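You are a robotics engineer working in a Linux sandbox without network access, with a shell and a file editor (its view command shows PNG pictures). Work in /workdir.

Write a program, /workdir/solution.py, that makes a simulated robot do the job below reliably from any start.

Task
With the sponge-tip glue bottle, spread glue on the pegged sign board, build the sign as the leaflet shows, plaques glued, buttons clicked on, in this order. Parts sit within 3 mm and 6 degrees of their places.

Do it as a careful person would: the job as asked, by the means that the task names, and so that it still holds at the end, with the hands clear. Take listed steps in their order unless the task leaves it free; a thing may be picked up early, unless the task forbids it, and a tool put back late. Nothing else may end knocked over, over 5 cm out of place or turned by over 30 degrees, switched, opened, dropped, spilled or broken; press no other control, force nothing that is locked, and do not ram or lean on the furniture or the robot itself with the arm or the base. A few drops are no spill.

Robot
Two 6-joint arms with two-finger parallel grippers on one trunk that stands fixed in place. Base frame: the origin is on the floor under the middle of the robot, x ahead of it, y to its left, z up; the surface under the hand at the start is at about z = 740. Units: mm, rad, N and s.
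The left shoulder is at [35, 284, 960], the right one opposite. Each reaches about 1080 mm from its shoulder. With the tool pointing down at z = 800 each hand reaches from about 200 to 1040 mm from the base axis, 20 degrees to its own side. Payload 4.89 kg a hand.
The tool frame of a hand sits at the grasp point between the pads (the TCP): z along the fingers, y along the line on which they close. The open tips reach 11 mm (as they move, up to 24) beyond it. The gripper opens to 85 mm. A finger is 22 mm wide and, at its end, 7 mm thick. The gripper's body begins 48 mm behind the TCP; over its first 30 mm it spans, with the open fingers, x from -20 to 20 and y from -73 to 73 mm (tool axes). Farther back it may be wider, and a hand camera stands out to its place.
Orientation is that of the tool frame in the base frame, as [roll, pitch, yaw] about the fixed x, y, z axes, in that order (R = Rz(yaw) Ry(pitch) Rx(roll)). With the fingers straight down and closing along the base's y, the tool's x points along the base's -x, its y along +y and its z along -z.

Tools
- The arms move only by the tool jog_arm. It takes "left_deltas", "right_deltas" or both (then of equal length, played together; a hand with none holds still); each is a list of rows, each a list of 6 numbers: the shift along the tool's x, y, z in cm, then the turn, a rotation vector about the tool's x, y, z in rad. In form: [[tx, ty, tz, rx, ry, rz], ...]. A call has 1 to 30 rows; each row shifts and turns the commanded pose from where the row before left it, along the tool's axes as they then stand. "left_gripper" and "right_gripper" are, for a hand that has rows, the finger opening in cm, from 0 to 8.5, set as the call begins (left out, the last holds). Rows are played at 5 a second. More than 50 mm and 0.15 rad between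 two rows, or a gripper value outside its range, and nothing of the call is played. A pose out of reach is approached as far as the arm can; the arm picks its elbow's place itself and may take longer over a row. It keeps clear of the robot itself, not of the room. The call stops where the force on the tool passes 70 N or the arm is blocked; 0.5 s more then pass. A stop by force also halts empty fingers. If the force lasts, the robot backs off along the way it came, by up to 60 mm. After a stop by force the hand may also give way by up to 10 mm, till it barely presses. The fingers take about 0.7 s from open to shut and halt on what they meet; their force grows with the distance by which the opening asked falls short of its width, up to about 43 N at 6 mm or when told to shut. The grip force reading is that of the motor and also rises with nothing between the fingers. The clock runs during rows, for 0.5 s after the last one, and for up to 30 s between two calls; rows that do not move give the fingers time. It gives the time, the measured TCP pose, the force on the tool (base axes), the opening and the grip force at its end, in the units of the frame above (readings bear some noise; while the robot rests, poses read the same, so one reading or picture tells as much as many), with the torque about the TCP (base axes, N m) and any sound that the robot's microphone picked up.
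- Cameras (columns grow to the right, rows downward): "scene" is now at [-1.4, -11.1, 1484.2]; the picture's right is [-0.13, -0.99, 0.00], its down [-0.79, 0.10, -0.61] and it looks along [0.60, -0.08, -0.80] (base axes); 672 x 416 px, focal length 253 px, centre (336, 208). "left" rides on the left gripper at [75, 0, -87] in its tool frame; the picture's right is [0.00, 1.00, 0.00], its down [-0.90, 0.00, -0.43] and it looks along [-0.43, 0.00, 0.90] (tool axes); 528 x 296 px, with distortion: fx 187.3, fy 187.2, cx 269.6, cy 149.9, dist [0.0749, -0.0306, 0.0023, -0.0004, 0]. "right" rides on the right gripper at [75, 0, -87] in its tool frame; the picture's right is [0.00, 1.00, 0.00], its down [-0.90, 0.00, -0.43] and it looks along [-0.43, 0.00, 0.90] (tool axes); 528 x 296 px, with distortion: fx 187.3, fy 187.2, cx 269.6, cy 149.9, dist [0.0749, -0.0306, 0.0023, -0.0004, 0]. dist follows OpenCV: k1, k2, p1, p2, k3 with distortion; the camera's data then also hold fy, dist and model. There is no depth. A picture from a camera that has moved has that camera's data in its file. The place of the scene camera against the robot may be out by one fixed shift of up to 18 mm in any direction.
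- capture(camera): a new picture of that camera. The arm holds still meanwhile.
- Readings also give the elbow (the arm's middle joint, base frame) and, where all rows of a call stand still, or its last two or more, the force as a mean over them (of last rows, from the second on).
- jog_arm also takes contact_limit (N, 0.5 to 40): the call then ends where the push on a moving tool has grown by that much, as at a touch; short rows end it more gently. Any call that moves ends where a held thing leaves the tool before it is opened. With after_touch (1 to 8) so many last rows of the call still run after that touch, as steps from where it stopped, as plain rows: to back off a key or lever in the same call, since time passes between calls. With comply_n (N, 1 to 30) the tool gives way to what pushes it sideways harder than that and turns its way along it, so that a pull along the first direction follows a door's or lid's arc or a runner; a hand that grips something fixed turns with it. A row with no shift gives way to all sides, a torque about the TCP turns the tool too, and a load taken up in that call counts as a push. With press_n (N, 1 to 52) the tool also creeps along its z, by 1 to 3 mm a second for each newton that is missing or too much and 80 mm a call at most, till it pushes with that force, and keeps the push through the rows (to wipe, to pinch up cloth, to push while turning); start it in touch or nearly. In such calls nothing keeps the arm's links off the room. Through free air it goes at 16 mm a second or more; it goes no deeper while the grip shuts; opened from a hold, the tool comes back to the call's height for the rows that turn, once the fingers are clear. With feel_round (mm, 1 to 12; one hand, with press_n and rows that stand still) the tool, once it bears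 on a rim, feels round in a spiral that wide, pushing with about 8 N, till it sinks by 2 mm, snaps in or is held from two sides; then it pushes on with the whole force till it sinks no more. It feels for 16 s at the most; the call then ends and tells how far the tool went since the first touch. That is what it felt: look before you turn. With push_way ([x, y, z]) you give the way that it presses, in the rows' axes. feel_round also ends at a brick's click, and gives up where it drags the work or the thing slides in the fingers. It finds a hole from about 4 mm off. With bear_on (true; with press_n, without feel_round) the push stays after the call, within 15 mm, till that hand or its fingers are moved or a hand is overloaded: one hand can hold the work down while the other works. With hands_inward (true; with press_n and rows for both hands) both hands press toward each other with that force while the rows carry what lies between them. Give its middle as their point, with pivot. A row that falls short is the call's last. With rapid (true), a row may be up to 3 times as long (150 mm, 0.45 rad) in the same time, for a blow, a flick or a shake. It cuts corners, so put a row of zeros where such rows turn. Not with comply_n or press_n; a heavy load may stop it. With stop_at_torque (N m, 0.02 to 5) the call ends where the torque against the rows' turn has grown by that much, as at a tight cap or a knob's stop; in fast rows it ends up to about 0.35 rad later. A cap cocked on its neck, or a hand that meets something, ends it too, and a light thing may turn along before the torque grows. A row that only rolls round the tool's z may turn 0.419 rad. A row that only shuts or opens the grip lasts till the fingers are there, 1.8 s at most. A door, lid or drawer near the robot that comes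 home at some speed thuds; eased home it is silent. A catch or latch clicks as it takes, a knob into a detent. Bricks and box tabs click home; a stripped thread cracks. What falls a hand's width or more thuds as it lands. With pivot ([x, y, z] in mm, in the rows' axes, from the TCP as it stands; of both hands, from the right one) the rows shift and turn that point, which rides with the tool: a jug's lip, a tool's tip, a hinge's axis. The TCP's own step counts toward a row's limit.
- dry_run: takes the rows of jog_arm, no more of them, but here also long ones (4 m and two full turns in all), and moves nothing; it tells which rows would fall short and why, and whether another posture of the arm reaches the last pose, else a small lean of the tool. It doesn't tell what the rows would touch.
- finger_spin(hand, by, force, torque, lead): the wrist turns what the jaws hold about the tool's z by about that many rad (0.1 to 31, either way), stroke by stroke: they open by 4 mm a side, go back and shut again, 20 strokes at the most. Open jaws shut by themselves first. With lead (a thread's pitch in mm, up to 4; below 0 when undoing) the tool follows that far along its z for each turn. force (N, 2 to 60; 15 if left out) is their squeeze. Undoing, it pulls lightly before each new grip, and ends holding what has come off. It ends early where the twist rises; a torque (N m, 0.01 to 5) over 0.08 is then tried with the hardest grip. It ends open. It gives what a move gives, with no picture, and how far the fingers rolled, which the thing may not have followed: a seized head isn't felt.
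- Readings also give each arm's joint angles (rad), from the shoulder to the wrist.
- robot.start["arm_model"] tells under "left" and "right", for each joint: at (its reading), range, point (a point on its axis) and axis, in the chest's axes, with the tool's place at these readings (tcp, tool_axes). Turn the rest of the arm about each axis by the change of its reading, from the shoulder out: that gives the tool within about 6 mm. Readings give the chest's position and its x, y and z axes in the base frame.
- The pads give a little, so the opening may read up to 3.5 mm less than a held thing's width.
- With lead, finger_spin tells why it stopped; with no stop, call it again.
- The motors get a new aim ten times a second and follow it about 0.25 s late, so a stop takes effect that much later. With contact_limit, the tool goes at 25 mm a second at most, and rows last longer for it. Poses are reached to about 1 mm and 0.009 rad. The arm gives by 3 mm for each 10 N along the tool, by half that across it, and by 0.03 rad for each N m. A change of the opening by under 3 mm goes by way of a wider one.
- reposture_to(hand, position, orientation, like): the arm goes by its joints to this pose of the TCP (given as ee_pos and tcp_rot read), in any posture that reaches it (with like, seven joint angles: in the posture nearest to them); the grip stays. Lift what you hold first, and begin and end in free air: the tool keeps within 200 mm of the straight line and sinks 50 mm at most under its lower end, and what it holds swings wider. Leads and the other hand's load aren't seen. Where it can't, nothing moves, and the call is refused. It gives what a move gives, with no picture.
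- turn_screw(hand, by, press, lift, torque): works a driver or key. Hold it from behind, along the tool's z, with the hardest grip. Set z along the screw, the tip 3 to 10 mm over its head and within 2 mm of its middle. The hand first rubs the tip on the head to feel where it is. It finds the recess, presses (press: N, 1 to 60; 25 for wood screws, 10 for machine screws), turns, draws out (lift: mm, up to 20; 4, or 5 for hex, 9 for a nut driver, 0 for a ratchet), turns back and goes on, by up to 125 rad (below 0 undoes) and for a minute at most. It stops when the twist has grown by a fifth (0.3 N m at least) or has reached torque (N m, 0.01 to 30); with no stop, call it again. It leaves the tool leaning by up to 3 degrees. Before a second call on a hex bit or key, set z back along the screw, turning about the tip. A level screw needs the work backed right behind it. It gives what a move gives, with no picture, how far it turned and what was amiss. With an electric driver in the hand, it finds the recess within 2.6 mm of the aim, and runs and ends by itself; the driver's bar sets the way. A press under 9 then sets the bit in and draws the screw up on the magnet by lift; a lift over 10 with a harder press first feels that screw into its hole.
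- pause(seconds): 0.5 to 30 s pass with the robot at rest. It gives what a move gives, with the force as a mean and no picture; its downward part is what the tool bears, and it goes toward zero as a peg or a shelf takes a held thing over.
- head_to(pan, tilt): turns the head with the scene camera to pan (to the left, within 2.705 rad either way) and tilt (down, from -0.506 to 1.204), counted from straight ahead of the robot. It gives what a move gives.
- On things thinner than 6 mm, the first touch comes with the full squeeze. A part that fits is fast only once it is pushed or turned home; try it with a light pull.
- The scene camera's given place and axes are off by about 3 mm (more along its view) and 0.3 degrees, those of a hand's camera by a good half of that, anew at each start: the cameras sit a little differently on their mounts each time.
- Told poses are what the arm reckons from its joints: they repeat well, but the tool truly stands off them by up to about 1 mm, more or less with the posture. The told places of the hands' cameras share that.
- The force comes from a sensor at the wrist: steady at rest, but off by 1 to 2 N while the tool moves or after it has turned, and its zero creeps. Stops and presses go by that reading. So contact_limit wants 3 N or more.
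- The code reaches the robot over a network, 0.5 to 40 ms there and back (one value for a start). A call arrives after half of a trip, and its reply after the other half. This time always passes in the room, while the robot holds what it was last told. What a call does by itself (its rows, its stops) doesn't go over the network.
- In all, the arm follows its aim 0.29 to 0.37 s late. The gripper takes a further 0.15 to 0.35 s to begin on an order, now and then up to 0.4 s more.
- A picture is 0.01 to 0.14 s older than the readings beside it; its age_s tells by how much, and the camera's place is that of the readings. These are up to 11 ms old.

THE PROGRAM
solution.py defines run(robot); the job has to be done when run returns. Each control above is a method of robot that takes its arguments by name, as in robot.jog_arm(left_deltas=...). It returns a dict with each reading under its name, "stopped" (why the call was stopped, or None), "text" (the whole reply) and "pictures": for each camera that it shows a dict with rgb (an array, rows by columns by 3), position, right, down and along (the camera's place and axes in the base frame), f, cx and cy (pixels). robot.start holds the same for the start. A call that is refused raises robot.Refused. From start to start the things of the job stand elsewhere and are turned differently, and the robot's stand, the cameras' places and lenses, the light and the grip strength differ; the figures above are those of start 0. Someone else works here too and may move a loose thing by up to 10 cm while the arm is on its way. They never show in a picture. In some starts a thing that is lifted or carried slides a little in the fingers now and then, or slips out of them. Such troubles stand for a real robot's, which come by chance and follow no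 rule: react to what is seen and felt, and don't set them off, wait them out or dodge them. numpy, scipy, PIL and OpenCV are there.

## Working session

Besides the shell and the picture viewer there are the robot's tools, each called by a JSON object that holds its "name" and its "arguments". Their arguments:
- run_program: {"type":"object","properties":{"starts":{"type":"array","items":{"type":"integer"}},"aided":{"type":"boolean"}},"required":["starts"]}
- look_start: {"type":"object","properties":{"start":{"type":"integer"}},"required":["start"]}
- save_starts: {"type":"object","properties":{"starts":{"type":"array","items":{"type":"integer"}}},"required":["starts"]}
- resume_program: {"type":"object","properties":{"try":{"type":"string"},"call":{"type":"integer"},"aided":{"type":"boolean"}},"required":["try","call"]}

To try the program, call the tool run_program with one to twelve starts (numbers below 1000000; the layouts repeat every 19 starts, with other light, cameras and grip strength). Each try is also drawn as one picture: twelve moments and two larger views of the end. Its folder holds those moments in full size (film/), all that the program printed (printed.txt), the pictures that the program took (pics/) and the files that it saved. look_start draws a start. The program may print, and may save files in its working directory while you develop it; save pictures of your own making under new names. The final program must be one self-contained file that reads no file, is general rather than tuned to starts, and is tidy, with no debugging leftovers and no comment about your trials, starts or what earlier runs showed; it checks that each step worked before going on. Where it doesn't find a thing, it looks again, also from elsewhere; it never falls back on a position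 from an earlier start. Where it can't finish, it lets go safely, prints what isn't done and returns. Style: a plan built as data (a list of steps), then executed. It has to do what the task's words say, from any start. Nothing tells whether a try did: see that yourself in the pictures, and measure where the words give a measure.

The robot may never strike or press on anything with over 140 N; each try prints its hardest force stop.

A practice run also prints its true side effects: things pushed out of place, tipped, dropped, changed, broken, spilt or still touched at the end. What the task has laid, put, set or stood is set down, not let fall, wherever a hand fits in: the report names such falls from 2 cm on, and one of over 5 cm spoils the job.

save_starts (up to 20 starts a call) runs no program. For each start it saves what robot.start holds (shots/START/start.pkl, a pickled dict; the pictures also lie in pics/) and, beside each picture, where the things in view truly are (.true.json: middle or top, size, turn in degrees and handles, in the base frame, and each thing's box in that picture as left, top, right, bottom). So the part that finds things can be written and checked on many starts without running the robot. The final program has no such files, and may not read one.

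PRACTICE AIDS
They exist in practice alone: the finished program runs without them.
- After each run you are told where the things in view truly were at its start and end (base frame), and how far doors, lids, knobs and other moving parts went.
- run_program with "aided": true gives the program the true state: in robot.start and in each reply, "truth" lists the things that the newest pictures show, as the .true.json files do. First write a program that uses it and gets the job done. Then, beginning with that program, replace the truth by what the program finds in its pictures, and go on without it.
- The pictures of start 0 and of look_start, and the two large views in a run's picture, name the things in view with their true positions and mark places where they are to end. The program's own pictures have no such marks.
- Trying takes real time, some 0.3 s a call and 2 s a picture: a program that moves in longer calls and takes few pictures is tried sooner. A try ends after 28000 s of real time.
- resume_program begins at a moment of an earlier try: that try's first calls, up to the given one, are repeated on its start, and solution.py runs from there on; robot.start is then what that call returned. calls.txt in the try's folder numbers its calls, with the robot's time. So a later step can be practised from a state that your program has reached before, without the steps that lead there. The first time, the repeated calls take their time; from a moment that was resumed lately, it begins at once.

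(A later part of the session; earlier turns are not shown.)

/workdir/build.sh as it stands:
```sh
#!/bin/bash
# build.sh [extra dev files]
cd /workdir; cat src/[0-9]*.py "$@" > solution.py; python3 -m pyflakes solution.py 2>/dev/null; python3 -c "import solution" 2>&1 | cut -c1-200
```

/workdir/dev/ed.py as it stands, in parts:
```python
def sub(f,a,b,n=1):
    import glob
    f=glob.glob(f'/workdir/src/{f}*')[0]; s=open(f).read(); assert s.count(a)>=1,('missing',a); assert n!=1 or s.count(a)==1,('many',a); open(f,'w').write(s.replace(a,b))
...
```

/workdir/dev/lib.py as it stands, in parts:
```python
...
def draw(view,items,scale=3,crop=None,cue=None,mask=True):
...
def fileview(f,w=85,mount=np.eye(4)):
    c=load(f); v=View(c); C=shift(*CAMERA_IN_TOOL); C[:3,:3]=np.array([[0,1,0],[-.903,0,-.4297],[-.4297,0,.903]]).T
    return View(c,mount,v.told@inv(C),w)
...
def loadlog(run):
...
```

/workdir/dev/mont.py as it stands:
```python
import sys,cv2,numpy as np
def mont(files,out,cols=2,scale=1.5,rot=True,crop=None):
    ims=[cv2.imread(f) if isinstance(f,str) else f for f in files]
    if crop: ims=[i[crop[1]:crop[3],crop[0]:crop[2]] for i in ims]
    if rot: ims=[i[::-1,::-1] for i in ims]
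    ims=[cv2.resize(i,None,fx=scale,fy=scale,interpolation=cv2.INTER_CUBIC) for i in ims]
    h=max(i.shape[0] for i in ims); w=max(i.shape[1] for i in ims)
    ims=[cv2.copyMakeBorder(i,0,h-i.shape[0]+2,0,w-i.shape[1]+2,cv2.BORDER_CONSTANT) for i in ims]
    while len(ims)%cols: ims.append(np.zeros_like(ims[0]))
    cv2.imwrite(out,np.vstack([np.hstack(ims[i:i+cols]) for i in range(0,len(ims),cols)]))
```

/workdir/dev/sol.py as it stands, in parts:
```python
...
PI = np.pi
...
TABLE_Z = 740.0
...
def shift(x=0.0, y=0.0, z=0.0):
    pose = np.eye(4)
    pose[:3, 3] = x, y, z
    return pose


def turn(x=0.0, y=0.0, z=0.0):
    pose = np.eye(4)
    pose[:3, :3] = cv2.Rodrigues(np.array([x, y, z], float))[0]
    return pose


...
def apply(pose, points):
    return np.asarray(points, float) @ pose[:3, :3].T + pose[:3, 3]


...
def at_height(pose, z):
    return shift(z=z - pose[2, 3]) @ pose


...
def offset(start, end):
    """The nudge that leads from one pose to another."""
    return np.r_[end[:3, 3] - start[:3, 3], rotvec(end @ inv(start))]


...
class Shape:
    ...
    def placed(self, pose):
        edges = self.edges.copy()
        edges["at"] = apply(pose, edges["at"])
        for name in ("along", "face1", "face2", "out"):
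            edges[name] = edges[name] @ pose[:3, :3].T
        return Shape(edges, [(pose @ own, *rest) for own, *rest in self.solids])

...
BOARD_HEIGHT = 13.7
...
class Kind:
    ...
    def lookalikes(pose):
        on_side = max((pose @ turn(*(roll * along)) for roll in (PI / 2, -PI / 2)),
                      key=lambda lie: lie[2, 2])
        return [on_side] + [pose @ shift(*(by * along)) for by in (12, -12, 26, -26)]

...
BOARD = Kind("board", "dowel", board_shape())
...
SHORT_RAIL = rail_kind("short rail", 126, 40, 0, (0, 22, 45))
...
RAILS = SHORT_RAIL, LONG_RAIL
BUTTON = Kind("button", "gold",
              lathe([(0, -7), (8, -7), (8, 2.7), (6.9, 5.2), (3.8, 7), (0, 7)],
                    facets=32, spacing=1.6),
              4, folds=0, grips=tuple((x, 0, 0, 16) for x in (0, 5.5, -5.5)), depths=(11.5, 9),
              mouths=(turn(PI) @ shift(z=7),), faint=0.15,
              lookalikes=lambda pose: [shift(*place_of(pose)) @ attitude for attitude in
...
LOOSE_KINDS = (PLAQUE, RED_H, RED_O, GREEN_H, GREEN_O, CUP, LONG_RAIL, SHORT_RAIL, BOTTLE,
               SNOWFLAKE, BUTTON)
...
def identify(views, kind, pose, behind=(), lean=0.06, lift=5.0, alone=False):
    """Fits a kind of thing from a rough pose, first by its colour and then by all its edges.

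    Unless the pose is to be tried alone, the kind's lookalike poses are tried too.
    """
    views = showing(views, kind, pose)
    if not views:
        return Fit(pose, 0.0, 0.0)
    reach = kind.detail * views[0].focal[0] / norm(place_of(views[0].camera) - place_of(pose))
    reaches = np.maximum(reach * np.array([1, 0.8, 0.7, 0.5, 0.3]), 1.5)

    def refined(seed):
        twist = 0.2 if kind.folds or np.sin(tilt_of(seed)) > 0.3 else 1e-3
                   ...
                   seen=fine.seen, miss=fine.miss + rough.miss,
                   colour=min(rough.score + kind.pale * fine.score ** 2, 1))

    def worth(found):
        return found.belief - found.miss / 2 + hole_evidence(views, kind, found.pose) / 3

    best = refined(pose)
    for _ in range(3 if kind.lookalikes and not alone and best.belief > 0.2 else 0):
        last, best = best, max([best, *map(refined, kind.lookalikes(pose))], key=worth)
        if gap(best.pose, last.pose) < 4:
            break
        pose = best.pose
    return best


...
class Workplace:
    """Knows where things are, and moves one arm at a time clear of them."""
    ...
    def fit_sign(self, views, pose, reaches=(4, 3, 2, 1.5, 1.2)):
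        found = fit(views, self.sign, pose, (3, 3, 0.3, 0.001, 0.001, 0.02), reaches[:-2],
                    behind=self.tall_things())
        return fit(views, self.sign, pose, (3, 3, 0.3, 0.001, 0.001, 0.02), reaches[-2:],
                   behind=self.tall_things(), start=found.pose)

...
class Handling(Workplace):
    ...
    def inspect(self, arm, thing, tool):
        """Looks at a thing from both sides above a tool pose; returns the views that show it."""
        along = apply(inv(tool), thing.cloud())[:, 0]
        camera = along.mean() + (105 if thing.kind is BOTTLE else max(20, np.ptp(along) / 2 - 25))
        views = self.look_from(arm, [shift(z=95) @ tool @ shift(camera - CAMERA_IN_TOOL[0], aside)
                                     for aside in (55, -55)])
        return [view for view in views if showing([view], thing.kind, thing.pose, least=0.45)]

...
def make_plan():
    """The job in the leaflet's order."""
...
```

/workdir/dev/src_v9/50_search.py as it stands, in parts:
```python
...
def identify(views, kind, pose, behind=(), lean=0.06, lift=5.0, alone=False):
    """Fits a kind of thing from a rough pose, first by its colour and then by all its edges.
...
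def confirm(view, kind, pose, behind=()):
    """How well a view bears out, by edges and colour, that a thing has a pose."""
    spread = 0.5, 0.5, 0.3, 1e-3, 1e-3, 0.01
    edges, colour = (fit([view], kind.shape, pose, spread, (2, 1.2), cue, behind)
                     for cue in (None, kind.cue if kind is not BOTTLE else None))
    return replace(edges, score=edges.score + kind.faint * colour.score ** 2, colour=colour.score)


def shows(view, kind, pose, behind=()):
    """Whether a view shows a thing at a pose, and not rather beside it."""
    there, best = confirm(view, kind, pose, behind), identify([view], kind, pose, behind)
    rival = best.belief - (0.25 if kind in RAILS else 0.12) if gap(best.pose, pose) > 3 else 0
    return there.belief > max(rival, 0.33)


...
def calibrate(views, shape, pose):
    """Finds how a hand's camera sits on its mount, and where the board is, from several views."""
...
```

```bash
cd /workdir && sed -n 130,226p src/50_search.py | cut -c1-140; sed -n 1,50p src/30_view.py | cut -c1-140; cat > /tmp/m4.py <<'E'
import sys; sys.path.insert(0,'/workdir/dev')
from lib import *
d='/workdir/runs/031_start218/pics/'
B0=shift(441,10,TABLE_Z+BOARD_HEIGHT)@turn(z=-PI/2)
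V=[fileview(d+f'{k:03d}_right.png') for k in (14,17,19,21,24)]
rough=identify(V,BOARD,B0,lean=.002); M,B=calibrate(V,BOARD.shape,rough.pose); print(offset(B0,B)*[1,1,1,1e3,1e3,1e3])
sign=BOARD.shape
for s in make_plan():
    if s.arguments and s.arguments[0] not in RAILS+(BUTTON,): sign+=s.arguments[0].shape.placed(s.arguments[1])
class J: pass
j=J(); j.sign=sign; j.tall_things=lambda:[]
T=[]; Bt=shift(0,-1)@B; Bc=Bt
for k,w in ((478,16),(494,22),(541,30)):
    v=fileview(d+f'{k}_right.png',w,M)
    f=Workplace.fit_sign(j,[v],Bc); print(k,'board',f.score,offset(Bt,f.pose)*[1,1,1,1e3,1e3,1e3]); Bc=at_height(f.pose,Bt[2,3])
    P=Bc@shift(0,147,10); c=confirm(v,SHORT_RAIL,P); print('  confirm',c.score,c.seen,offset(P,c.pose)*[1,1,1,1e3,1e3,1e3],shows(v,SHORT_RAIL,P))
    c=identify([v],SHORT_RAIL,P,alone=True); print('  ident',c.score,c.colour,offset(P,c.pose)*[1,1,1,1e3,1e3,1e3])
    if k!=478: T+= [draw(v,[(SHORT_RAIL.shape,P),(sign,Bc)],4,(380,760)),draw(v,[(SHORT_RAIL.shape,P)],4,(380,760),cue=SHORT_RAIL.cue)]
mont(T,'/workdir/dev/r218.png',4,1)
E
./py /tmp/m4.py
```

```text
        if gap(best.pose, last.pose) < 4:
            break
        pose = best.pose
    return best


def hole_evidence(views, kind, pose):
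    """From -1 to 1: whether the holes that would face the cameras look darker than their rims."""
    spots = [(0, 0, 0)] + [point for point, _, _ in ring(5.5, 0, None, 0)]
    total, weights = 0.0, 0.5
    for view, mouth in itertools.product(views, kind.mouths):
        pixels = view.project(apply(pose @ mouth, spots))[None]
        light = sample(view.image, pixels)[0].mean(1) + 0.005
        facing = unit(apply(inv(pose @ mouth), place_of(view.camera)))[2]
        weight = ramp(facing, 0.3, 0.6) * sample(view.clear, pixels).min()
        total += weight * (2 * ramp(light[0] / np.median(light[1:]), 1.0, 0.8) - 1)
        weights += weight
    return total / weights


def confirm(view, kind, pose, behind=()):
    """How well a view bears out, by edges and colour, that a thing has a pose."""
    spread = 0.5, 0.5, 0.3, 1e-3, 1e-3, 0.01
    edges, colour = (fit([view], kind.shape, pose, spread, (2, 1.2), cue, behind)
                     for cue in (None, kind.cue if kind is not BOTTLE else None))
    return replace(edges, score=edges.score + kind.faint * colour.score ** 2, colour=colour.score)


def shows(view, kind, pose, behind=()):
    """Whether a view shows a thing at a pose, and not rather beside it."""
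    there, best = confirm(view, kind, pose, behind), identify([view], kind, pose, behind)
    rival = best.belief - (0.25 if kind in RAILS else 0.12) if gap(best.pose, pose) > 3 else 0
    return there.belief > max(rival, 0.33)


def discover(chart, kind, count, known, grounds, guesses=()):
    """Up to count things of a kind that the chart's views show beside the known things.

    It tries one height of the ground after the other, and at last things that lie aslant.
    """
    alike = ("teal", "green") if kind is BOTTLE else (kind.cue, LEAFLET.cue)
    chart.blank([thing for thing in known if thing.kind.cue in alike])
    known = [thing for thing in known if thing.kind is not LEAFLET]
    tall = [(thing.kind.shape, thing.pose) for thing in known if thing.kind in (BOTTLE, CUP)]
    others = [thing for thing in known
              if thing.kind is not BOARD and {kind, thing.kind} != {BOTTLE, CUP}]
    support = relief(np.vstack([UP] + [thing.cloud() for thing in known]), TABLE_Z + MAT_THICKNESS)
    support = cv2.dilate(support, np.ones((5, 5)))
    taken, tried = list(others), []

    def best_apart(least):
        kept = []
        for thing in sorted(tried, key=lambda thing: -thing.score):
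            if (len(kept) < count and thing.score > least
                    and not any(map(thing.overlaps, others + kept))):
                kept.append(thing)
        return kept

    def try_out(seeds, lean, doubt=0.0):
        for seed in seeds:
            if len(best_apart(SURE if doubt else 0.7)) == count:
                break
            found = identify(chart.views, kind, seed, tall, lean)
            thing = Thing(kind, found.pose, found.belief - doubt)
            if (thing.cloud()[:, 2] - support[cells(thing.cloud())]).min() < 12:
                tried.append(thing)
                taken.extend([thing] if found.belief > SURE else [])

    try_out(guesses, 0.06)
    try_out(chart.seeds(kind, grounds[0], 6 + 4 * count, taken),
            0.15 if kind is SNOWFLAKE else 0.06)
    for ground in grounds[1:]:
        try_out(chart.seeds(kind, ground, 6, taken), 0.15, doubt=0.03)
    for thing in best_apart(0.1) if kind.grips and kind.folds else ():
        place, level = shift(*place_of(thing.pose)), turn(z=yaw_of(thing.pose))
        try_out([place @ turn(tilt * np.cos(way), tilt * np.sin(way)) @ level
                 for tilt in (0.45, 1.4) for way in np.arange(7) * 2 * PI / 7
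                 if thing.score < SURE], 0.25, doubt=0.08)
    return best_apart(0.3)


def calibrate(views, shape, pose):
    """Finds how a hand's camera sits on its mount, and where the board is, from several views."""
    spread = (6, 6, 3, 0.002, 0.002, 0.03, 2, 2, 4, 0.004, 0.004, 0.007)
    numbers = np.zeros(12)

    def in_cameras(at):
        return [inv(view.told @ motion(at[6:])) @ nudged(pose, at) for view in views]

    for cue, reaches in (("dowel", (8, 6, 4, 3)), (None, (2, 1.5)), (None, (1.2, 1.2))):
        sightings = [Sighting(view, shape, nudged(pose, numbers), cue) for view in views]
        numbers = adjust(sightings, in_cameras, spread, reaches, numbers)
        for view in views:
            view.mount = motion(numbers[6:])
    return motion(numbers[6:]), nudged(pose, numbers)


# ---------------------------------------------------------------------------------------------
# Pictures
# ---------------------------------------------------------------------------------------------

def ramp(values, zero, one):
    return np.clip((values - zero) / (one - zero), 0, 1)


def sample(image, pixels, how=cv2.INTER_LINEAR):
    """The image's values at an array (rows, columns, 2) of pixel positions."""
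    return cv2.remap(image, pixels.astype(np.float32), None, how, borderMode=cv2.BORDER_REPLICATE)


class View:
    """A white-balanced picture with its camera. A hand's view also knows where its gripper is."""

    def __init__(self, picture, mount=np.eye(4), tool=None, opening=None):
        self.told = shift(*picture["position"])
        self.told[:3, :3] = Rotation.from_matrix(
            np.array([picture["right"], picture["down"], picture["along"]]).T).as_matrix()
        self.mount = mount
        self.focal = np.array([picture["f"], picture.get("fy", picture["f"])])
        self.centre = np.array([picture["cx"], picture["cy"]]) - 0.5
        self.dist = np.array(picture.get("dist", np.zeros(5)), float)
        image = cv2.GaussianBlur(np.asarray(picture["rgb"], np.float32), (0, 0), 0.7)
        peak = image.max(2)
        grey = (image.min(2) > 0.83 * peak) & (peak > 0.55 * np.percentile(peak, 97))
        self.image = image / np.median(image[grey] if grey.any() else peak.reshape(-1, 1), 0)
        self.clear = np.zeros(peak.shape, np.float32)
        self.clear[3:-3, 3:-3] = 1
        self.cues = {}
        if tool is not None:
            for pose, half in gripper_boxes(opening)[:-3]:
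                self.cover(apply(tool @ pose, CORNERS * half))

    @property
    def camera(self):
        return self.told @ self.mount

    def to_pixels(self, points):
        """Projects points given in the camera's frame; those outside the lens land far away."""
        depth = np.maximum(points[..., 2], 1.0)
        x, y = points[..., 0] / depth, points[..., 1] / depth
        k1, k2, p1, p2, k3 = self.dist
        r2 = np.minimum(x * x + y * y, 3.0)
        radial = 1 + r2 * (k1 + r2 * (k2 + r2 * k3))
        skew = np.clip(2 * (p1 * y + p2 * x), -0.1, 0.1)
        return np.stack([x * (radial + skew) + p2 * r2, y * (radial + skew) + p1 * r2],
                        -1) * self.focal + self.centre

[ 0.04  0.28  0.51 -0.63 -1.44  0.82]
478 board 0.565264593044402 [0.29 0.04 0.12 1.65 2.38 2.88]
  confirm 0.016167995792989914 0.8228797998750439 [ 0.1  -0.01  0.   -0.    0.    2.35] False
  ident 0.4141050648643287 0.6969010508126592 [   0.25    1.48   19.76 -150.32   -3.06   -0.67]
494 board 0.5853042472029184 [ 0.46 -0.02  0.27  2.71  2.79  2.89]
  confirm 0.7452657534418807 0.9999999999902444 [-0.72  0.07  0.02  0.01 -0.02  0.01] True
  ident 0.6476777275060605 0.900876306172488 [-0.78 -0.57 -0.17 14.93  4.88  0.54]
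541 board 0.6209360255427 [ 0.62 -0.18  0.26  3.41  2.75  2.91]
  confirm 0.7638763233727855 0.9999999999892623 [-0.78  0.12 -0.13 -0.04 -0.03  0.44] False
  ident 0.7643634964363452 0.9202026040952204 [-0.75  0.57 -1.13  8.83 -6.13  0.55]
```

View /workdir/dev/r218.png

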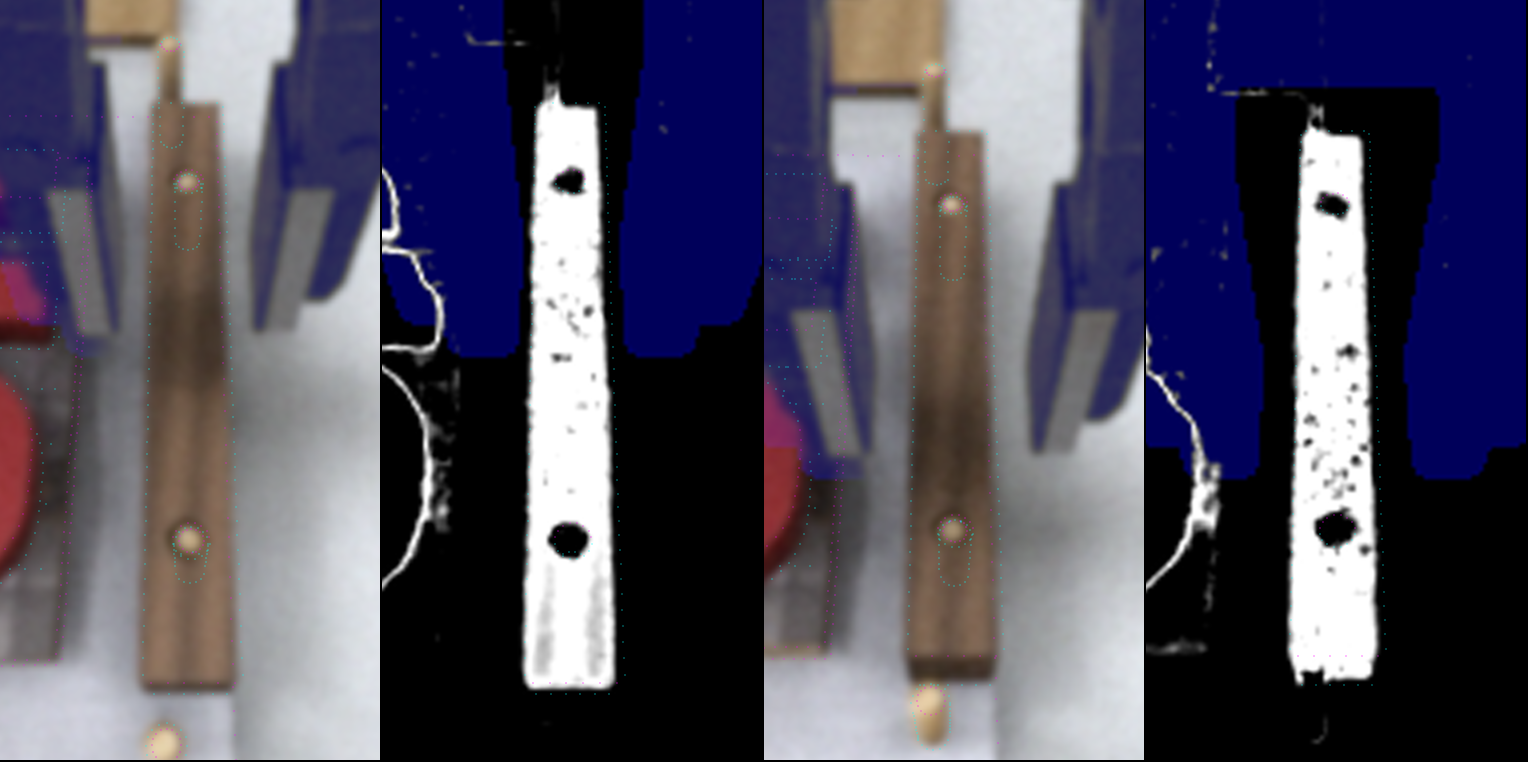

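```bash
cd /workdir && grep -n "lookalikes" -B1 -A8 src/40_kinds.py | cut -c1-140 | head -90; cat >> /tmp/m4.py <<'E'
for k,w in ((494,22),(494,21),(494,20),(541,30)):
    v=fileview(d+f'{k}_right.png',w,M)
    for dx in (0,.3,-.3):
        P=shift(dx)@Bc@shift(0,147,10); c=confirm(v,SHORT_RAIL,P); b=identify([v],SHORT_RAIL,P); a=identify([v],SHORT_RAIL,P,alone=True)
        print(k,'there %.2f %.2f %.2f'%(c.belief,c.score,c.colour),'best %.2f'%b.belief,offset(P,b.pose),'alone %.2f'%a.belief,offset(P,a.pose))
E
./py /tmp/m4.py | tail -12; ls runs/*/log.pkl | wc -l; nproc
```

```text
28-    detail: float = 7.0     # how far off a guess may be before its edges get mixed up
29:    lookalikes: object = None   # gives, for a pose, others in which it looks much the same
30-    mouths: tuple = ()          # poses of the openings of its holes, z pointing out
31-    cloud: np.ndarray = None    # points that stand for it as an obstacle
32-
33-    def __post_init__(self):
34-        points = self.shape.edges["at"]
35-        self.half = np.abs(points).max(0)
36-        if self.cloud is None:
37-            self.cloud = points[np.unique(np.rint(points / 3.5), axis=0, return_index=True)[1]]
--
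91-    return Kind(f"{colour} {letter}", colour, shape, count, grips=(*grips, (0, 0, PI / 2, 44)),
92:                depths=(8, 5.5), lookalikes=lambda pose: [pose @ shift(x) for x in (30.5, -30.5)])
93-
94-
95-def rail_kind(name, length, hole, yaw, grips):
96-    """Its long edges say little about where it lies, so they count for less than ends and holes."""
97-    shape = prism(rounded_box(length, 16), 20, holes([(-hole, 0), (hole, 0)], 3.25), spacing=2.5)
98-    shape.edges["length"][np.abs(shape.edges["along"][:, 0]) > 0.999] *= 60 / length
99-    along = turn(z=yaw)[:3, 0]
100-
101:    def lookalikes(pose):
102-        on_side = max((pose @ turn(*(roll * along)) for roll in (PI / 2, -PI / 2)),
103-                      key=lambda lie: lie[2, 2])
104-        return [on_side] + [pose @ shift(*(by * along)) for by in (12, -12, 26, -26)]
105-
106-    return Kind(name, "walnut", shape.placed(turn(z=yaw)), 2, depths=(12, 6),
107-                grips=tuple((*(at * along[:2]), yaw, 16) for at in grips),
108-                mouths=tuple(shift(*(at * along)) @ turn(flip) @ shift(z=10)
109:                             for at in (hole, -hole) for flip in (0, PI)), lookalikes=lookalikes)
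110-
111-
112-def tipped(height, tilt, ways):
113-    """Attitudes tipped over by an angle in so many directions."""
114-    return [shift(z=height) @ turn(z=2 * PI * i / ways) @ turn(y=tilt) for i in range(ways)]
115-
116-
117-def ring(radius, z, cue, weight):
--
163-              grips=tuple((x, 0, 0, 58) for x in (15, 0, 30)), attitudes=tipped(4, 0, 72),
164:              lookalikes=lambda pose: [pose @ shift(-3.5, -4.5) @ turn(z=PI)] + [
165-                  pose @ shift(x, y) for x, y in ((25, 0), (-25, 0), (0, 25), (0, -25))])
166-SNOWFLAKE = Kind("snowflake", "gold", snowflake_shape(), 2, folds=6, depths=(7.5, 5),
167-                 grips=((0, 0, PI / 2, 30),), detail=3, attitudes=tipped(5, 0, 1),
168-                 probes=(ring(6, 2, "gold", 0.02) + ring(11, 2, "gold", 0.1)
169-                         + ring(20, 2, "gold", -0.1)),
170:                 lookalikes=lambda pose: [pose @ turn(z=step * PI / 12) for step in (-1, 1, 2)])
171-RED_H, GREEN_H = letter_kind("H", "red", 2), letter_kind("H", "green", 1)
172-RED_O, GREEN_O = letter_kind("O", "red", 2), letter_kind("O", "green", 1)
173-SHORT_RAIL = rail_kind("short rail", 126, 40, 0, (0, 22, 45))
174-LONG_RAIL = rail_kind("long rail", 310, 143, PI / 2, (52, 40, 0, 85))
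175-RAILS = SHORT_RAIL, LONG_RAIL
176-BUTTON = Kind("button", "gold",
177-              lathe([(0, -7), (8, -7), (8, 2.7), (6.9, 5.2), (3.8, 7), (0, 7)],
178-                    facets=32, spacing=1.6),
--
180-              mouths=(turn(PI) @ shift(z=7),), faint=0.15,
181:              lookalikes=lambda pose: [shift(*place_of(pose)) @ attitude for attitude in
182-                                       tipped(0, 0, 1) + tipped(-2, PI, 1) + tipped(0, PI / 2, 12)])
183-BOTTLE = bottle_kind()
184-CUP = Kind("bottle stand", "teal",
185-           lathe([(18, -16), (20.5, -16), (20.5, 16), (18, 16), (18, -15.9)],
186-                 sharp=(2, 3), facets=36, spacing=4), folds=0)
187-LOOSE_KINDS = (PLAQUE, RED_H, RED_O, GREEN_H, GREEN_O, CUP, LONG_RAIL, SHORT_RAIL, BOTTLE,
188-               SNOWFLAKE, BUTTON)
189-
494 there 0.69 0.74 0.63 best 0.95 [ -1.05   2.67 -29.44  -0.01  -1.51   0.01] alone 0.76 [-0.97 -0.41 -0.18  0.01  0.01  0.  ]
494 there 0.67 0.74 0.61 best 0.87 [ -0.99   3.33 -25.7    0.02  -1.56  -0.02] alone 0.77 [-1.26 -0.41 -0.21  0.01  0.01  0.  ]
494 there 0.71 0.74 0.68 best 0.73 [-0.69  2.38 -0.17 -0.03  0.01  0.  ] alone 0.77 [-0.64 -0.41 -0.2   0.01  0.    0.  ]
494 there 0.69 0.74 0.63 best 0.85 [ -0.77   3.54 -25.03   0.02  -1.56  -0.02] alone 0.76 [-0.96 -0.42 -0.18  0.01  0.01  0.  ]
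494 there 0.67 0.74 0.61 best 0.87 [ -0.99   3.23 -25.77   0.02  -1.56  -0.01] alone 0.76 [-1.23 -0.4  -0.21  0.01  0.    0.  ]
494 there 0.71 0.74 0.68 best 0.73 [-0.69  2.38 -0.17 -0.03  0.01  0.  ] alone 0.76 [-0.63 -0.42 -0.21  0.01  0.    0.  ]
494 there 0.69 0.73 0.66 best 0.85 [ -0.63   3.49 -25.17   0.02  -1.56  -0.02] alone 0.76 [-0.97 -0.42 -0.2   0.01  0.01  0.  ]
494 there 0.69 0.73 0.66 best 0.73 [-1.3   2.38 -0.14 -0.03  0.01  0.  ] alone 0.76 [-1.22 -0.42 -0.21  0.01  0.    0.  ]
494 there 0.71 0.73 0.69 best 0.82 [-0.72  0.19  0.87 -0.01  0.01 -0.  ] alone 0.76 [-0.67 -0.44 -0.16  0.01  0.01  0.  ]
541 there 0.68 0.76 0.61 best 0.97 [ -1.08  20.63 -29.13  -0.01  -1.51   0.01] alone 0.84 [-0.75  0.57 -1.13  0.01 -0.01  0.  ]
541 there 0.67 0.76 0.59 best 0.97 [ -1.39  21.11 -29.13  -0.01  -1.51   0.01] alone 0.84 [-1.03  0.57 -1.15  0.01 -0.01  0.  ]
541 there 0.69 0.76 0.63 best 0.97 [ -0.79  21.04 -29.14  -0.01  -1.51   0.01] alone 0.84 [-0.45  0.58 -1.15  0.01 -0.01  0.  ]
104
2
```

```bash
cd /workdir && cat > /tmp/e2.py <<'E'
import sys; sys.path.insert(0,'/workdir/dev')
from ed import *
sub('50','''        last, best = best, max([best, *map(refined, kind.lookalikes(pose))], key=worth)
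''','''        rivals = [found for found in map(refined, kind.lookalikes(pose))
                  if apply(found.pose, kind.cloud)[:, 2].min() > TABLE_Z - 6]
        last, best = best, max([best, *rivals], key=worth)
''')
sub('50','''    Unless the pose is to be tried alone, the kind's lookalike poses are tried too.
''','''    Unless the pose is to be tried alone, the kind's lookalike poses are tried too. One that fits
    only when sunk into the table doesn't count.
''')
E
python3 /tmp/e2.py; ./py /tmp/m4.py | tail -12; sed -n 60,162p src/60_arm.py | cut -c1-130; python3 - <<'E'
import glob
d='/workdir/runs/031_start227'
F=[f.split('/')[-1] for f in sorted(glob.glob(d+'/pics/*.png')) if '000_' not in f]
C=[l.split() for l in open(d+'/calls.txt')]
print(len(F),sum(c[3]=='capture' for c in C))
caps=[i for i,c in enumerate(C) if c[3]=='capture']
i=caps[F.index('627_right.png')-len(F)]
for c in C[i-5:i+9]: print(*c)
E
```

```text
494 there 0.69 0.74 0.63 best 0.77 [-0.92 -0.31 -0.35  0.02  0.    0.  ] alone 0.76 [-0.97 -0.41 -0.18  0.01  0.01  0.  ]
494 there 0.67 0.74 0.61 best 0.82 [-1.32  0.19  0.86 -0.01  0.01 -0.  ] alone 0.77 [-1.26 -0.41 -0.21  0.01  0.01  0.  ]
494 there 0.71 0.74 0.68 best 0.73 [-0.69  2.38 -0.17 -0.03  0.01  0.  ] alone 0.77 [-0.64 -0.41 -0.2   0.01  0.    0.  ]
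494 there 0.69 0.74 0.63 best 0.77 [-0.92 -0.31 -0.35  0.02  0.    0.  ] alone 0.76 [-0.96 -0.42 -0.18  0.01  0.01  0.  ]
494 there 0.67 0.74 0.61 best 0.82 [-1.32  0.19  0.86 -0.01  0.01 -0.  ] alone 0.76 [-1.23 -0.4  -0.21  0.01  0.    0.  ]
494 there 0.71 0.74 0.68 best 0.73 [-0.69  2.38 -0.17 -0.03  0.01  0.  ] alone 0.76 [-0.63 -0.42 -0.21  0.01  0.    0.  ]
494 there 0.69 0.73 0.66 best 0.77 [-0.93 -0.35 -0.33  0.02  0.    0.  ] alone 0.76 [-0.97 -0.42 -0.2   0.01  0.01  0.  ]
494 there 0.69 0.73 0.66 best 0.73 [-1.3   2.38 -0.14 -0.03  0.01  0.  ] alone 0.76 [-1.22 -0.42 -0.21  0.01  0.    0.  ]
494 there 0.71 0.73 0.69 best 0.82 [-0.72  0.19  0.87 -0.01  0.01 -0.  ] alone 0.76 [-0.67 -0.44 -0.16  0.01  0.01  0.  ]
541 there 0.68 0.76 0.61 best 0.75 [-0.78  5.74 -2.41 -0.04 -0.    0.  ] alone 0.84 [-0.75  0.57 -1.13  0.01 -0.01  0.  ]
541 there 0.67 0.76 0.59 best 0.83 [-1.03  0.59 -1.19  0.01 -0.01  0.  ] alone 0.84 [-1.03  0.57 -1.15  0.01 -0.01  0.  ]
541 there 0.69 0.76 0.63 best 0.76 [-0.49  5.74 -2.42 -0.04 -0.    0.  ] alone 0.84 [-0.45  0.58 -1.15  0.01 -0.01  0.  ]
        aside = self.side * self.SIDE_OFFSET
        heading = np.arctan2(y, x) + np.arcsin(aside / max(np.hypot(x, y), 135))
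        axis = np.array([-np.sin(heading), np.cos(heading), 0])
        bend = wrist - self.WRIST_LINK * unit(np.cross(pose[:3, 2], axis))
        return np.array([wrist, bend, bend + aside * axis]), axis

    def roll(self, pose):
        """The angle of the last joint."""
        axis = self.links(pose)[1]
        return np.arctan2(axis @ pose[:3, 0], axis @ pose[:3, 1])

    def ease(self, pose, opening=WIDE_OPEN):
        """How far, in about mm, a pose is within reach and keeps off trunk, other arm and wall."""
        wrist, _, forearm = self.links(pose)[0]
        stretch = norm(forearm - self.base)
        across = np.clip((-self.side * wrist[1] - 100) / 2, 0, 60)
        gripper = apply(pose, gripper_cloud(opening)) - self.base
        off_deck = norm(np.maximum(gripper - self.DECK_EDGE, 0)[:, ::2], axis=1).min()
        off_other_shoulder = norm(gripper - (35, -665 * self.side, 0), axis=1).min()
        return min(800 - stretch, stretch - 170, norm((wrist - self.base)[:2]) - 283,
                   300 * (2.95 - abs(self.roll(pose))), apply(pose, CAMERA_IN_TOOL)[0] - 120,
                   off_deck - 35, off_other_shoulder - 105, wrist[0] - 195 - across,
                   self.wall - self.JOINT_RADIUS - forearm[1])

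    def line(self, start, end, step=45.0, turn_step=0.14):
        """Poses after start up to end. The wrist rolls the way that its range allows."""
        roll = self.roll(end) - self.roll(start)
        change = offset(start, end @ turn(z=-roll))
        angle = norm(change[3:] + roll * start[:3, 2])
        count = int(max(norm(change[:3]) / step, 1.05 * angle / turn_step)) + 1
        return [nudged(start, share * change) @ turn(z=share * roll)
                for share in np.arange(1, count + 1) / count]

    def rows(self, poses):
        steps = [inv(a) @ b for a, b in zip([self.pose] + poses, poses)]
        return [[*map(float, place_of(step) / 10), *map(float, rotvec(step))] for step in steps]

    def would_reach(self, poses):
        reply = self.robot.dry_run(**{f"{self.hand}_deltas": self.rows(poses)})
        return "fall short" not in reply["text"]

    def play(self, rows, opening=None, **options):
        """Plays rows; a lost load, or any stop but an awaited touch, is a setback."""
        if opening is not None:
            options[f"{self.hand}_gripper"] = float(np.clip(opening, 0, WIDE_OPEN)) / 10
        for first in range(0, len(rows), MOST_ROWS):
            options[f"{self.hand}_deltas"] = rows[first:first + MOST_ROWS]
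            reply = self.read(self.robot.jog_arm(**options))
            stop = reply["stopped"] or ""
            if self.held and self.opening < EMPTY:
                raise Setback(f"the {self.held.kind.name} has left the fingers")
            if stop and "as was asked" not in stop and (self.held or "held" not in stop):
                raise Setback(stop)
            if stop or "out of reach" in reply["text"]:
                break
        return reply

    def follow(self, poses, **options):
        """Goes through the poses. Where the arm falls short, it goes back the way it came."""
        way = [self.pose] + poses
        reply = self.play(self.rows(poses), **options)
        if "out of reach" in reply["text"]:
            nearest = np.argmin([norm(place_of(pose) - place_of(self.pose)) for pose in way])
            self.play(self.rows(way[:max(nearest, 1)][::-1]), rapid=True)
            raise Setback("a pose is out of reach")
        return reply

    def go(self, goal, step=45.0, **options):
        return self.follow(self.line(self.pose, goal, step), **options)

    def rise(self, by):
        """After a press the arm's aim lies below the tool, so a first move may fall short."""
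        goal = shift(z=by) @ self.pose
        for _ in range(3):
            if goal[2, 3] > self.pose[2, 3] + 6:
                self.follow(self.line(self.pose, goal, 20) + [goal])

    def touch_down(self, by, force, step=2.5):
        """Sinks by up to that much; tells whether the tool met something."""
        return bool(self.go(shift(z=-by) @ self.pose, step, contact_limit=force)["stopped"])

    def press(self, force, poses, **options):
        """Goes through the poses while pushing straight down."""
        way = [float(value) for value in -self.pose[2, :3]]
        return self.follow(poses, press_n=force, push_way=way, **options)

    def grip(self, opening):
        self.play([STILL], opening)

    def settle(self, goal, points, tolerance=0.25):
        """Brings the tool to a pose so that the points (tool frame) are within the tolerance.

        The joints stick in small moves, so it comes in from a way off and then corrects.
        """
        run_up = nudged(goal, (1.5, 1.5, 4, 0, 0, 0.02))
        for attempt in range(9):
            approach = self.line(self.pose, run_up) + [run_up] + self.line(run_up, goal, 1.5)
            self.follow([goal, goal] if attempt % 5 else approach)
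            misses = norm((apply(self.pose, points) - apply(goal, points))[:, :2], axis=1)
            if misses.max() < tolerance + 0.04 * attempt:
                break


167 167
572 903.8 s jog_arm
573 903.8 s capture
574 905.9 s jog_arm
575 906.0 s capture
576 909.7 s jog_arm
577 909.7 s capture
578 912.3 s jog_arm
579 913.4 s jog_arm
580 915.5 s jog_arm
581 917.6 s jog_arm
582 919.5 s jog_arm
583 919.6 s capture
584 921.1 s jog_arm
585 921.2 s capture
```

```bash
cd /workdir && cat > /tmp/m5.py <<'E'
import sys; sys.path.insert(0,'/workdir/dev')
from lib import *
import inspect
ns=dict(vars(sol)); exec(inspect.getsource(sol.identify).replace('TABLE_Z - 6','0'),ns); old=ns['identify']
K={k.name:k for k in LOOSE_KINDS}; t0=time.time(); n=0
for run in sorted(glob.glob('/workdir/runs/02[3-6]_*/log.pkl'),reverse=True)[int(sys.argv[1])::2]:
    run=run.split('/')[-2]; V,L=loadlog(run)
    for k,e in L:
        if time.time()-t0>420: break
        if k=='refit' and K[e['kind']].lookalikes and e['views']:
            kind=K[e['kind']]; cases=[([V[i] for i in e['views']],e['before']),([V[e['views'][-1]]],e['after'])]
        elif k=='seat' and K[e['mounted'][-1][0]].lookalikes:
            kind=K[e['mounted'][-1][0]]; cases=[([V[e['view']]],e['board']@e['mounted'][-1][1])]
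        else: continue
        for vs,P in cases:
            a=old(vs,kind,P,lean=.1); n+=1
            if apply(a.pose,kind.cloud)[:,2].min()<TABLE_Z-6:
                b=identify(vs,kind,P,lean=.1)
                print(run,k,kind.name,len(vs),e.get('ok'),'old %.2f'%a.belief,offset(P,a.pose)[:3],'new %.2f'%b.belief,offset(P,b.pose)[:3],flush=True)
    if time.time()-t0>420: break
print('cases',n)
E
(./py /tmp/m5.py 0 > /tmp/o0 2>&1 & ./py /tmp/m5.py 1 > /tmp/o1 2>&1; wait); cat /tmp/o0 /tmp/o1 | cut -c1-170
```

```text
026_start169 seat short rail 1 None old 0.97 [  0.3   -9.94 -27.16] new 0.61 [  0.02 -11.01   1.02]
026_start111 seat short rail 1 None old 0.97 [  0.14 -12.48 -28.36] new 0.94 [-0.46  0.12  1.8 ]
026_start107 seat short rail 1 None old 0.96 [ -0.43   7.06 -28.6 ] new 0.58 [ 0.07 -7.26  1.21]
026_start107 seat short rail 1 None old 0.95 [  0.63  -2.47 -28.26] new 0.81 [0.2  0.55 0.56]
026_start105 seat short rail 1 None old 0.91 [  0.58  11.26 -28.49] new 0.78 [-0.41  0.1  -1.86]
026_start102 seat short rail 1 None old 0.74 [  0.14  15.77 -21.71] new 0.73 [-0.23 -0.08 -1.76]
026_start102 seat short rail 1 None old 0.91 [ -0.6   41.04 -31.38] new 0.62 [ -0.67   6.81 -17.58]
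024_start131 seat short rail 1 None old 0.85 [ -0.37  -1.48 -23.87] new 0.70 [ -0.28 -26.46   2.61]
024_start118 seat short rail 1 None old 0.91 [ -0.11   3.45 -24.98] new 0.60 [-0.11 -5.66  1.61]
024_start112 seat short rail 1 None old 0.97 [  0.62 -11.07 -27.8 ] new 0.91 [-0.6   0.43  0.61]
024_start112 seat short rail 1 None old 0.88 [  0.12   1.93 -22.48] new 0.70 [ -0.36 -13.17   1.05]
024_start108 seat short rail 1 None old 0.91 [  0.51 -12.46 -26.88] new 0.91 [-0.55  0.29  1.77]
024_start108 seat short rail 1 None old 0.77 [  0.39   2.23 -23.35] new 0.84 [0.49 0.15 1.27]
024_start101 seat short rail 1 None old 0.76 [ -0.51  -1.04 -25.33] new 0.77 [-0.42 -0.78 -1.53]
cases 1278
026_start115 seat short rail 1 None old 0.90 [ -0.85   2.68 -24.52] new 0.83 [-0.74  0.11 -1.04]
026_start115 seat short rail 1 None old 0.93 [ -1.02   6.75 -26.76] new 0.77 [ 0.27 -0.46 -1.19]
026_start109 seat short rail 1 None old 0.89 [ -0.06   2.11 -24.44] new 0.59 [ 0.56 -7.55  2.64]
026_start109 refit short rail 3 False old 0.13 [-6.92 -3.65  5.35] new 0.13 [-6.92 -3.65  5.35]
026_start109 refit short rail 1 False old 0.26 [-12.22  19.89 -31.11] new 0.26 [3.58 4.12 0.1 ]
026_start106 seat short rail 1 None old 0.67 [  0.34  23.68 -12.55] new 0.59 [ 0.41 15.   -4.44]
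025_start150 seat short rail 1 None old 0.97 [ -0.38  -8.03 -26.83] new 0.84 [-0.55  0.96  1.34]
025_start150 seat short rail 1 None old 0.94 [ -0.35  -7.18 -28.75] new 0.74 [ -0.1  -27.88   0.44]
024_start133 seat short rail 1 None old 0.95 [ -0.98   2.57 -28.38] new 0.88 [-0.14 -0.74  1.97]
024_start133 seat short rail 1 None old 0.89 [ -0.17  30.96 -26.72] new 0.53 [ 0.37 12.12  2.05]
024_start127 seat short rail 1 None old 0.73 [  0.19  -1.92 -20.26] new 0.85 [-0.4   0.61  0.65]
024_start114 seat short rail 1 None old 0.93 [  0.19   3.63 -29.81] new 0.89 [-0.27  0.2   1.17]
024_start110 seat short rail 1 None old 0.89 [  0.03  32.31 -28.16] new 0.58 [ 0.35 -4.99  0.94]
024_start110 seat short rail 1 None old 0.84 [  0.74   0.49 -23.79] new 0.65 [ -0.02 -27.28   2.17]
024_start104 seat short rail 1 None old 0.90 [  0.35   9.49 -29.23] new 0.79 [-0.66 -0.42 -1.29]
024_start104 seat short rail 1 None old 0.68 [ -0.17  -2.69 -23.2 ] new 0.51 [ 0.27 14.57 -4.23]
024_start100 seat short rail 1 None old 0.94 [ -0.04  10.46 -28.98] new 0.86 [-0.51  0.08 -0.55]
cases 1126
```

```bash
cd /workdir && ./build.sh && rm -rf dev/src_v10 && cp -r src dev/src_v10 && md5sum solution.py && awk 'length>100' solution.py | wc -l
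```

```text
a22e6479be601d037ed7112a82031c4d  solution.py
0
```

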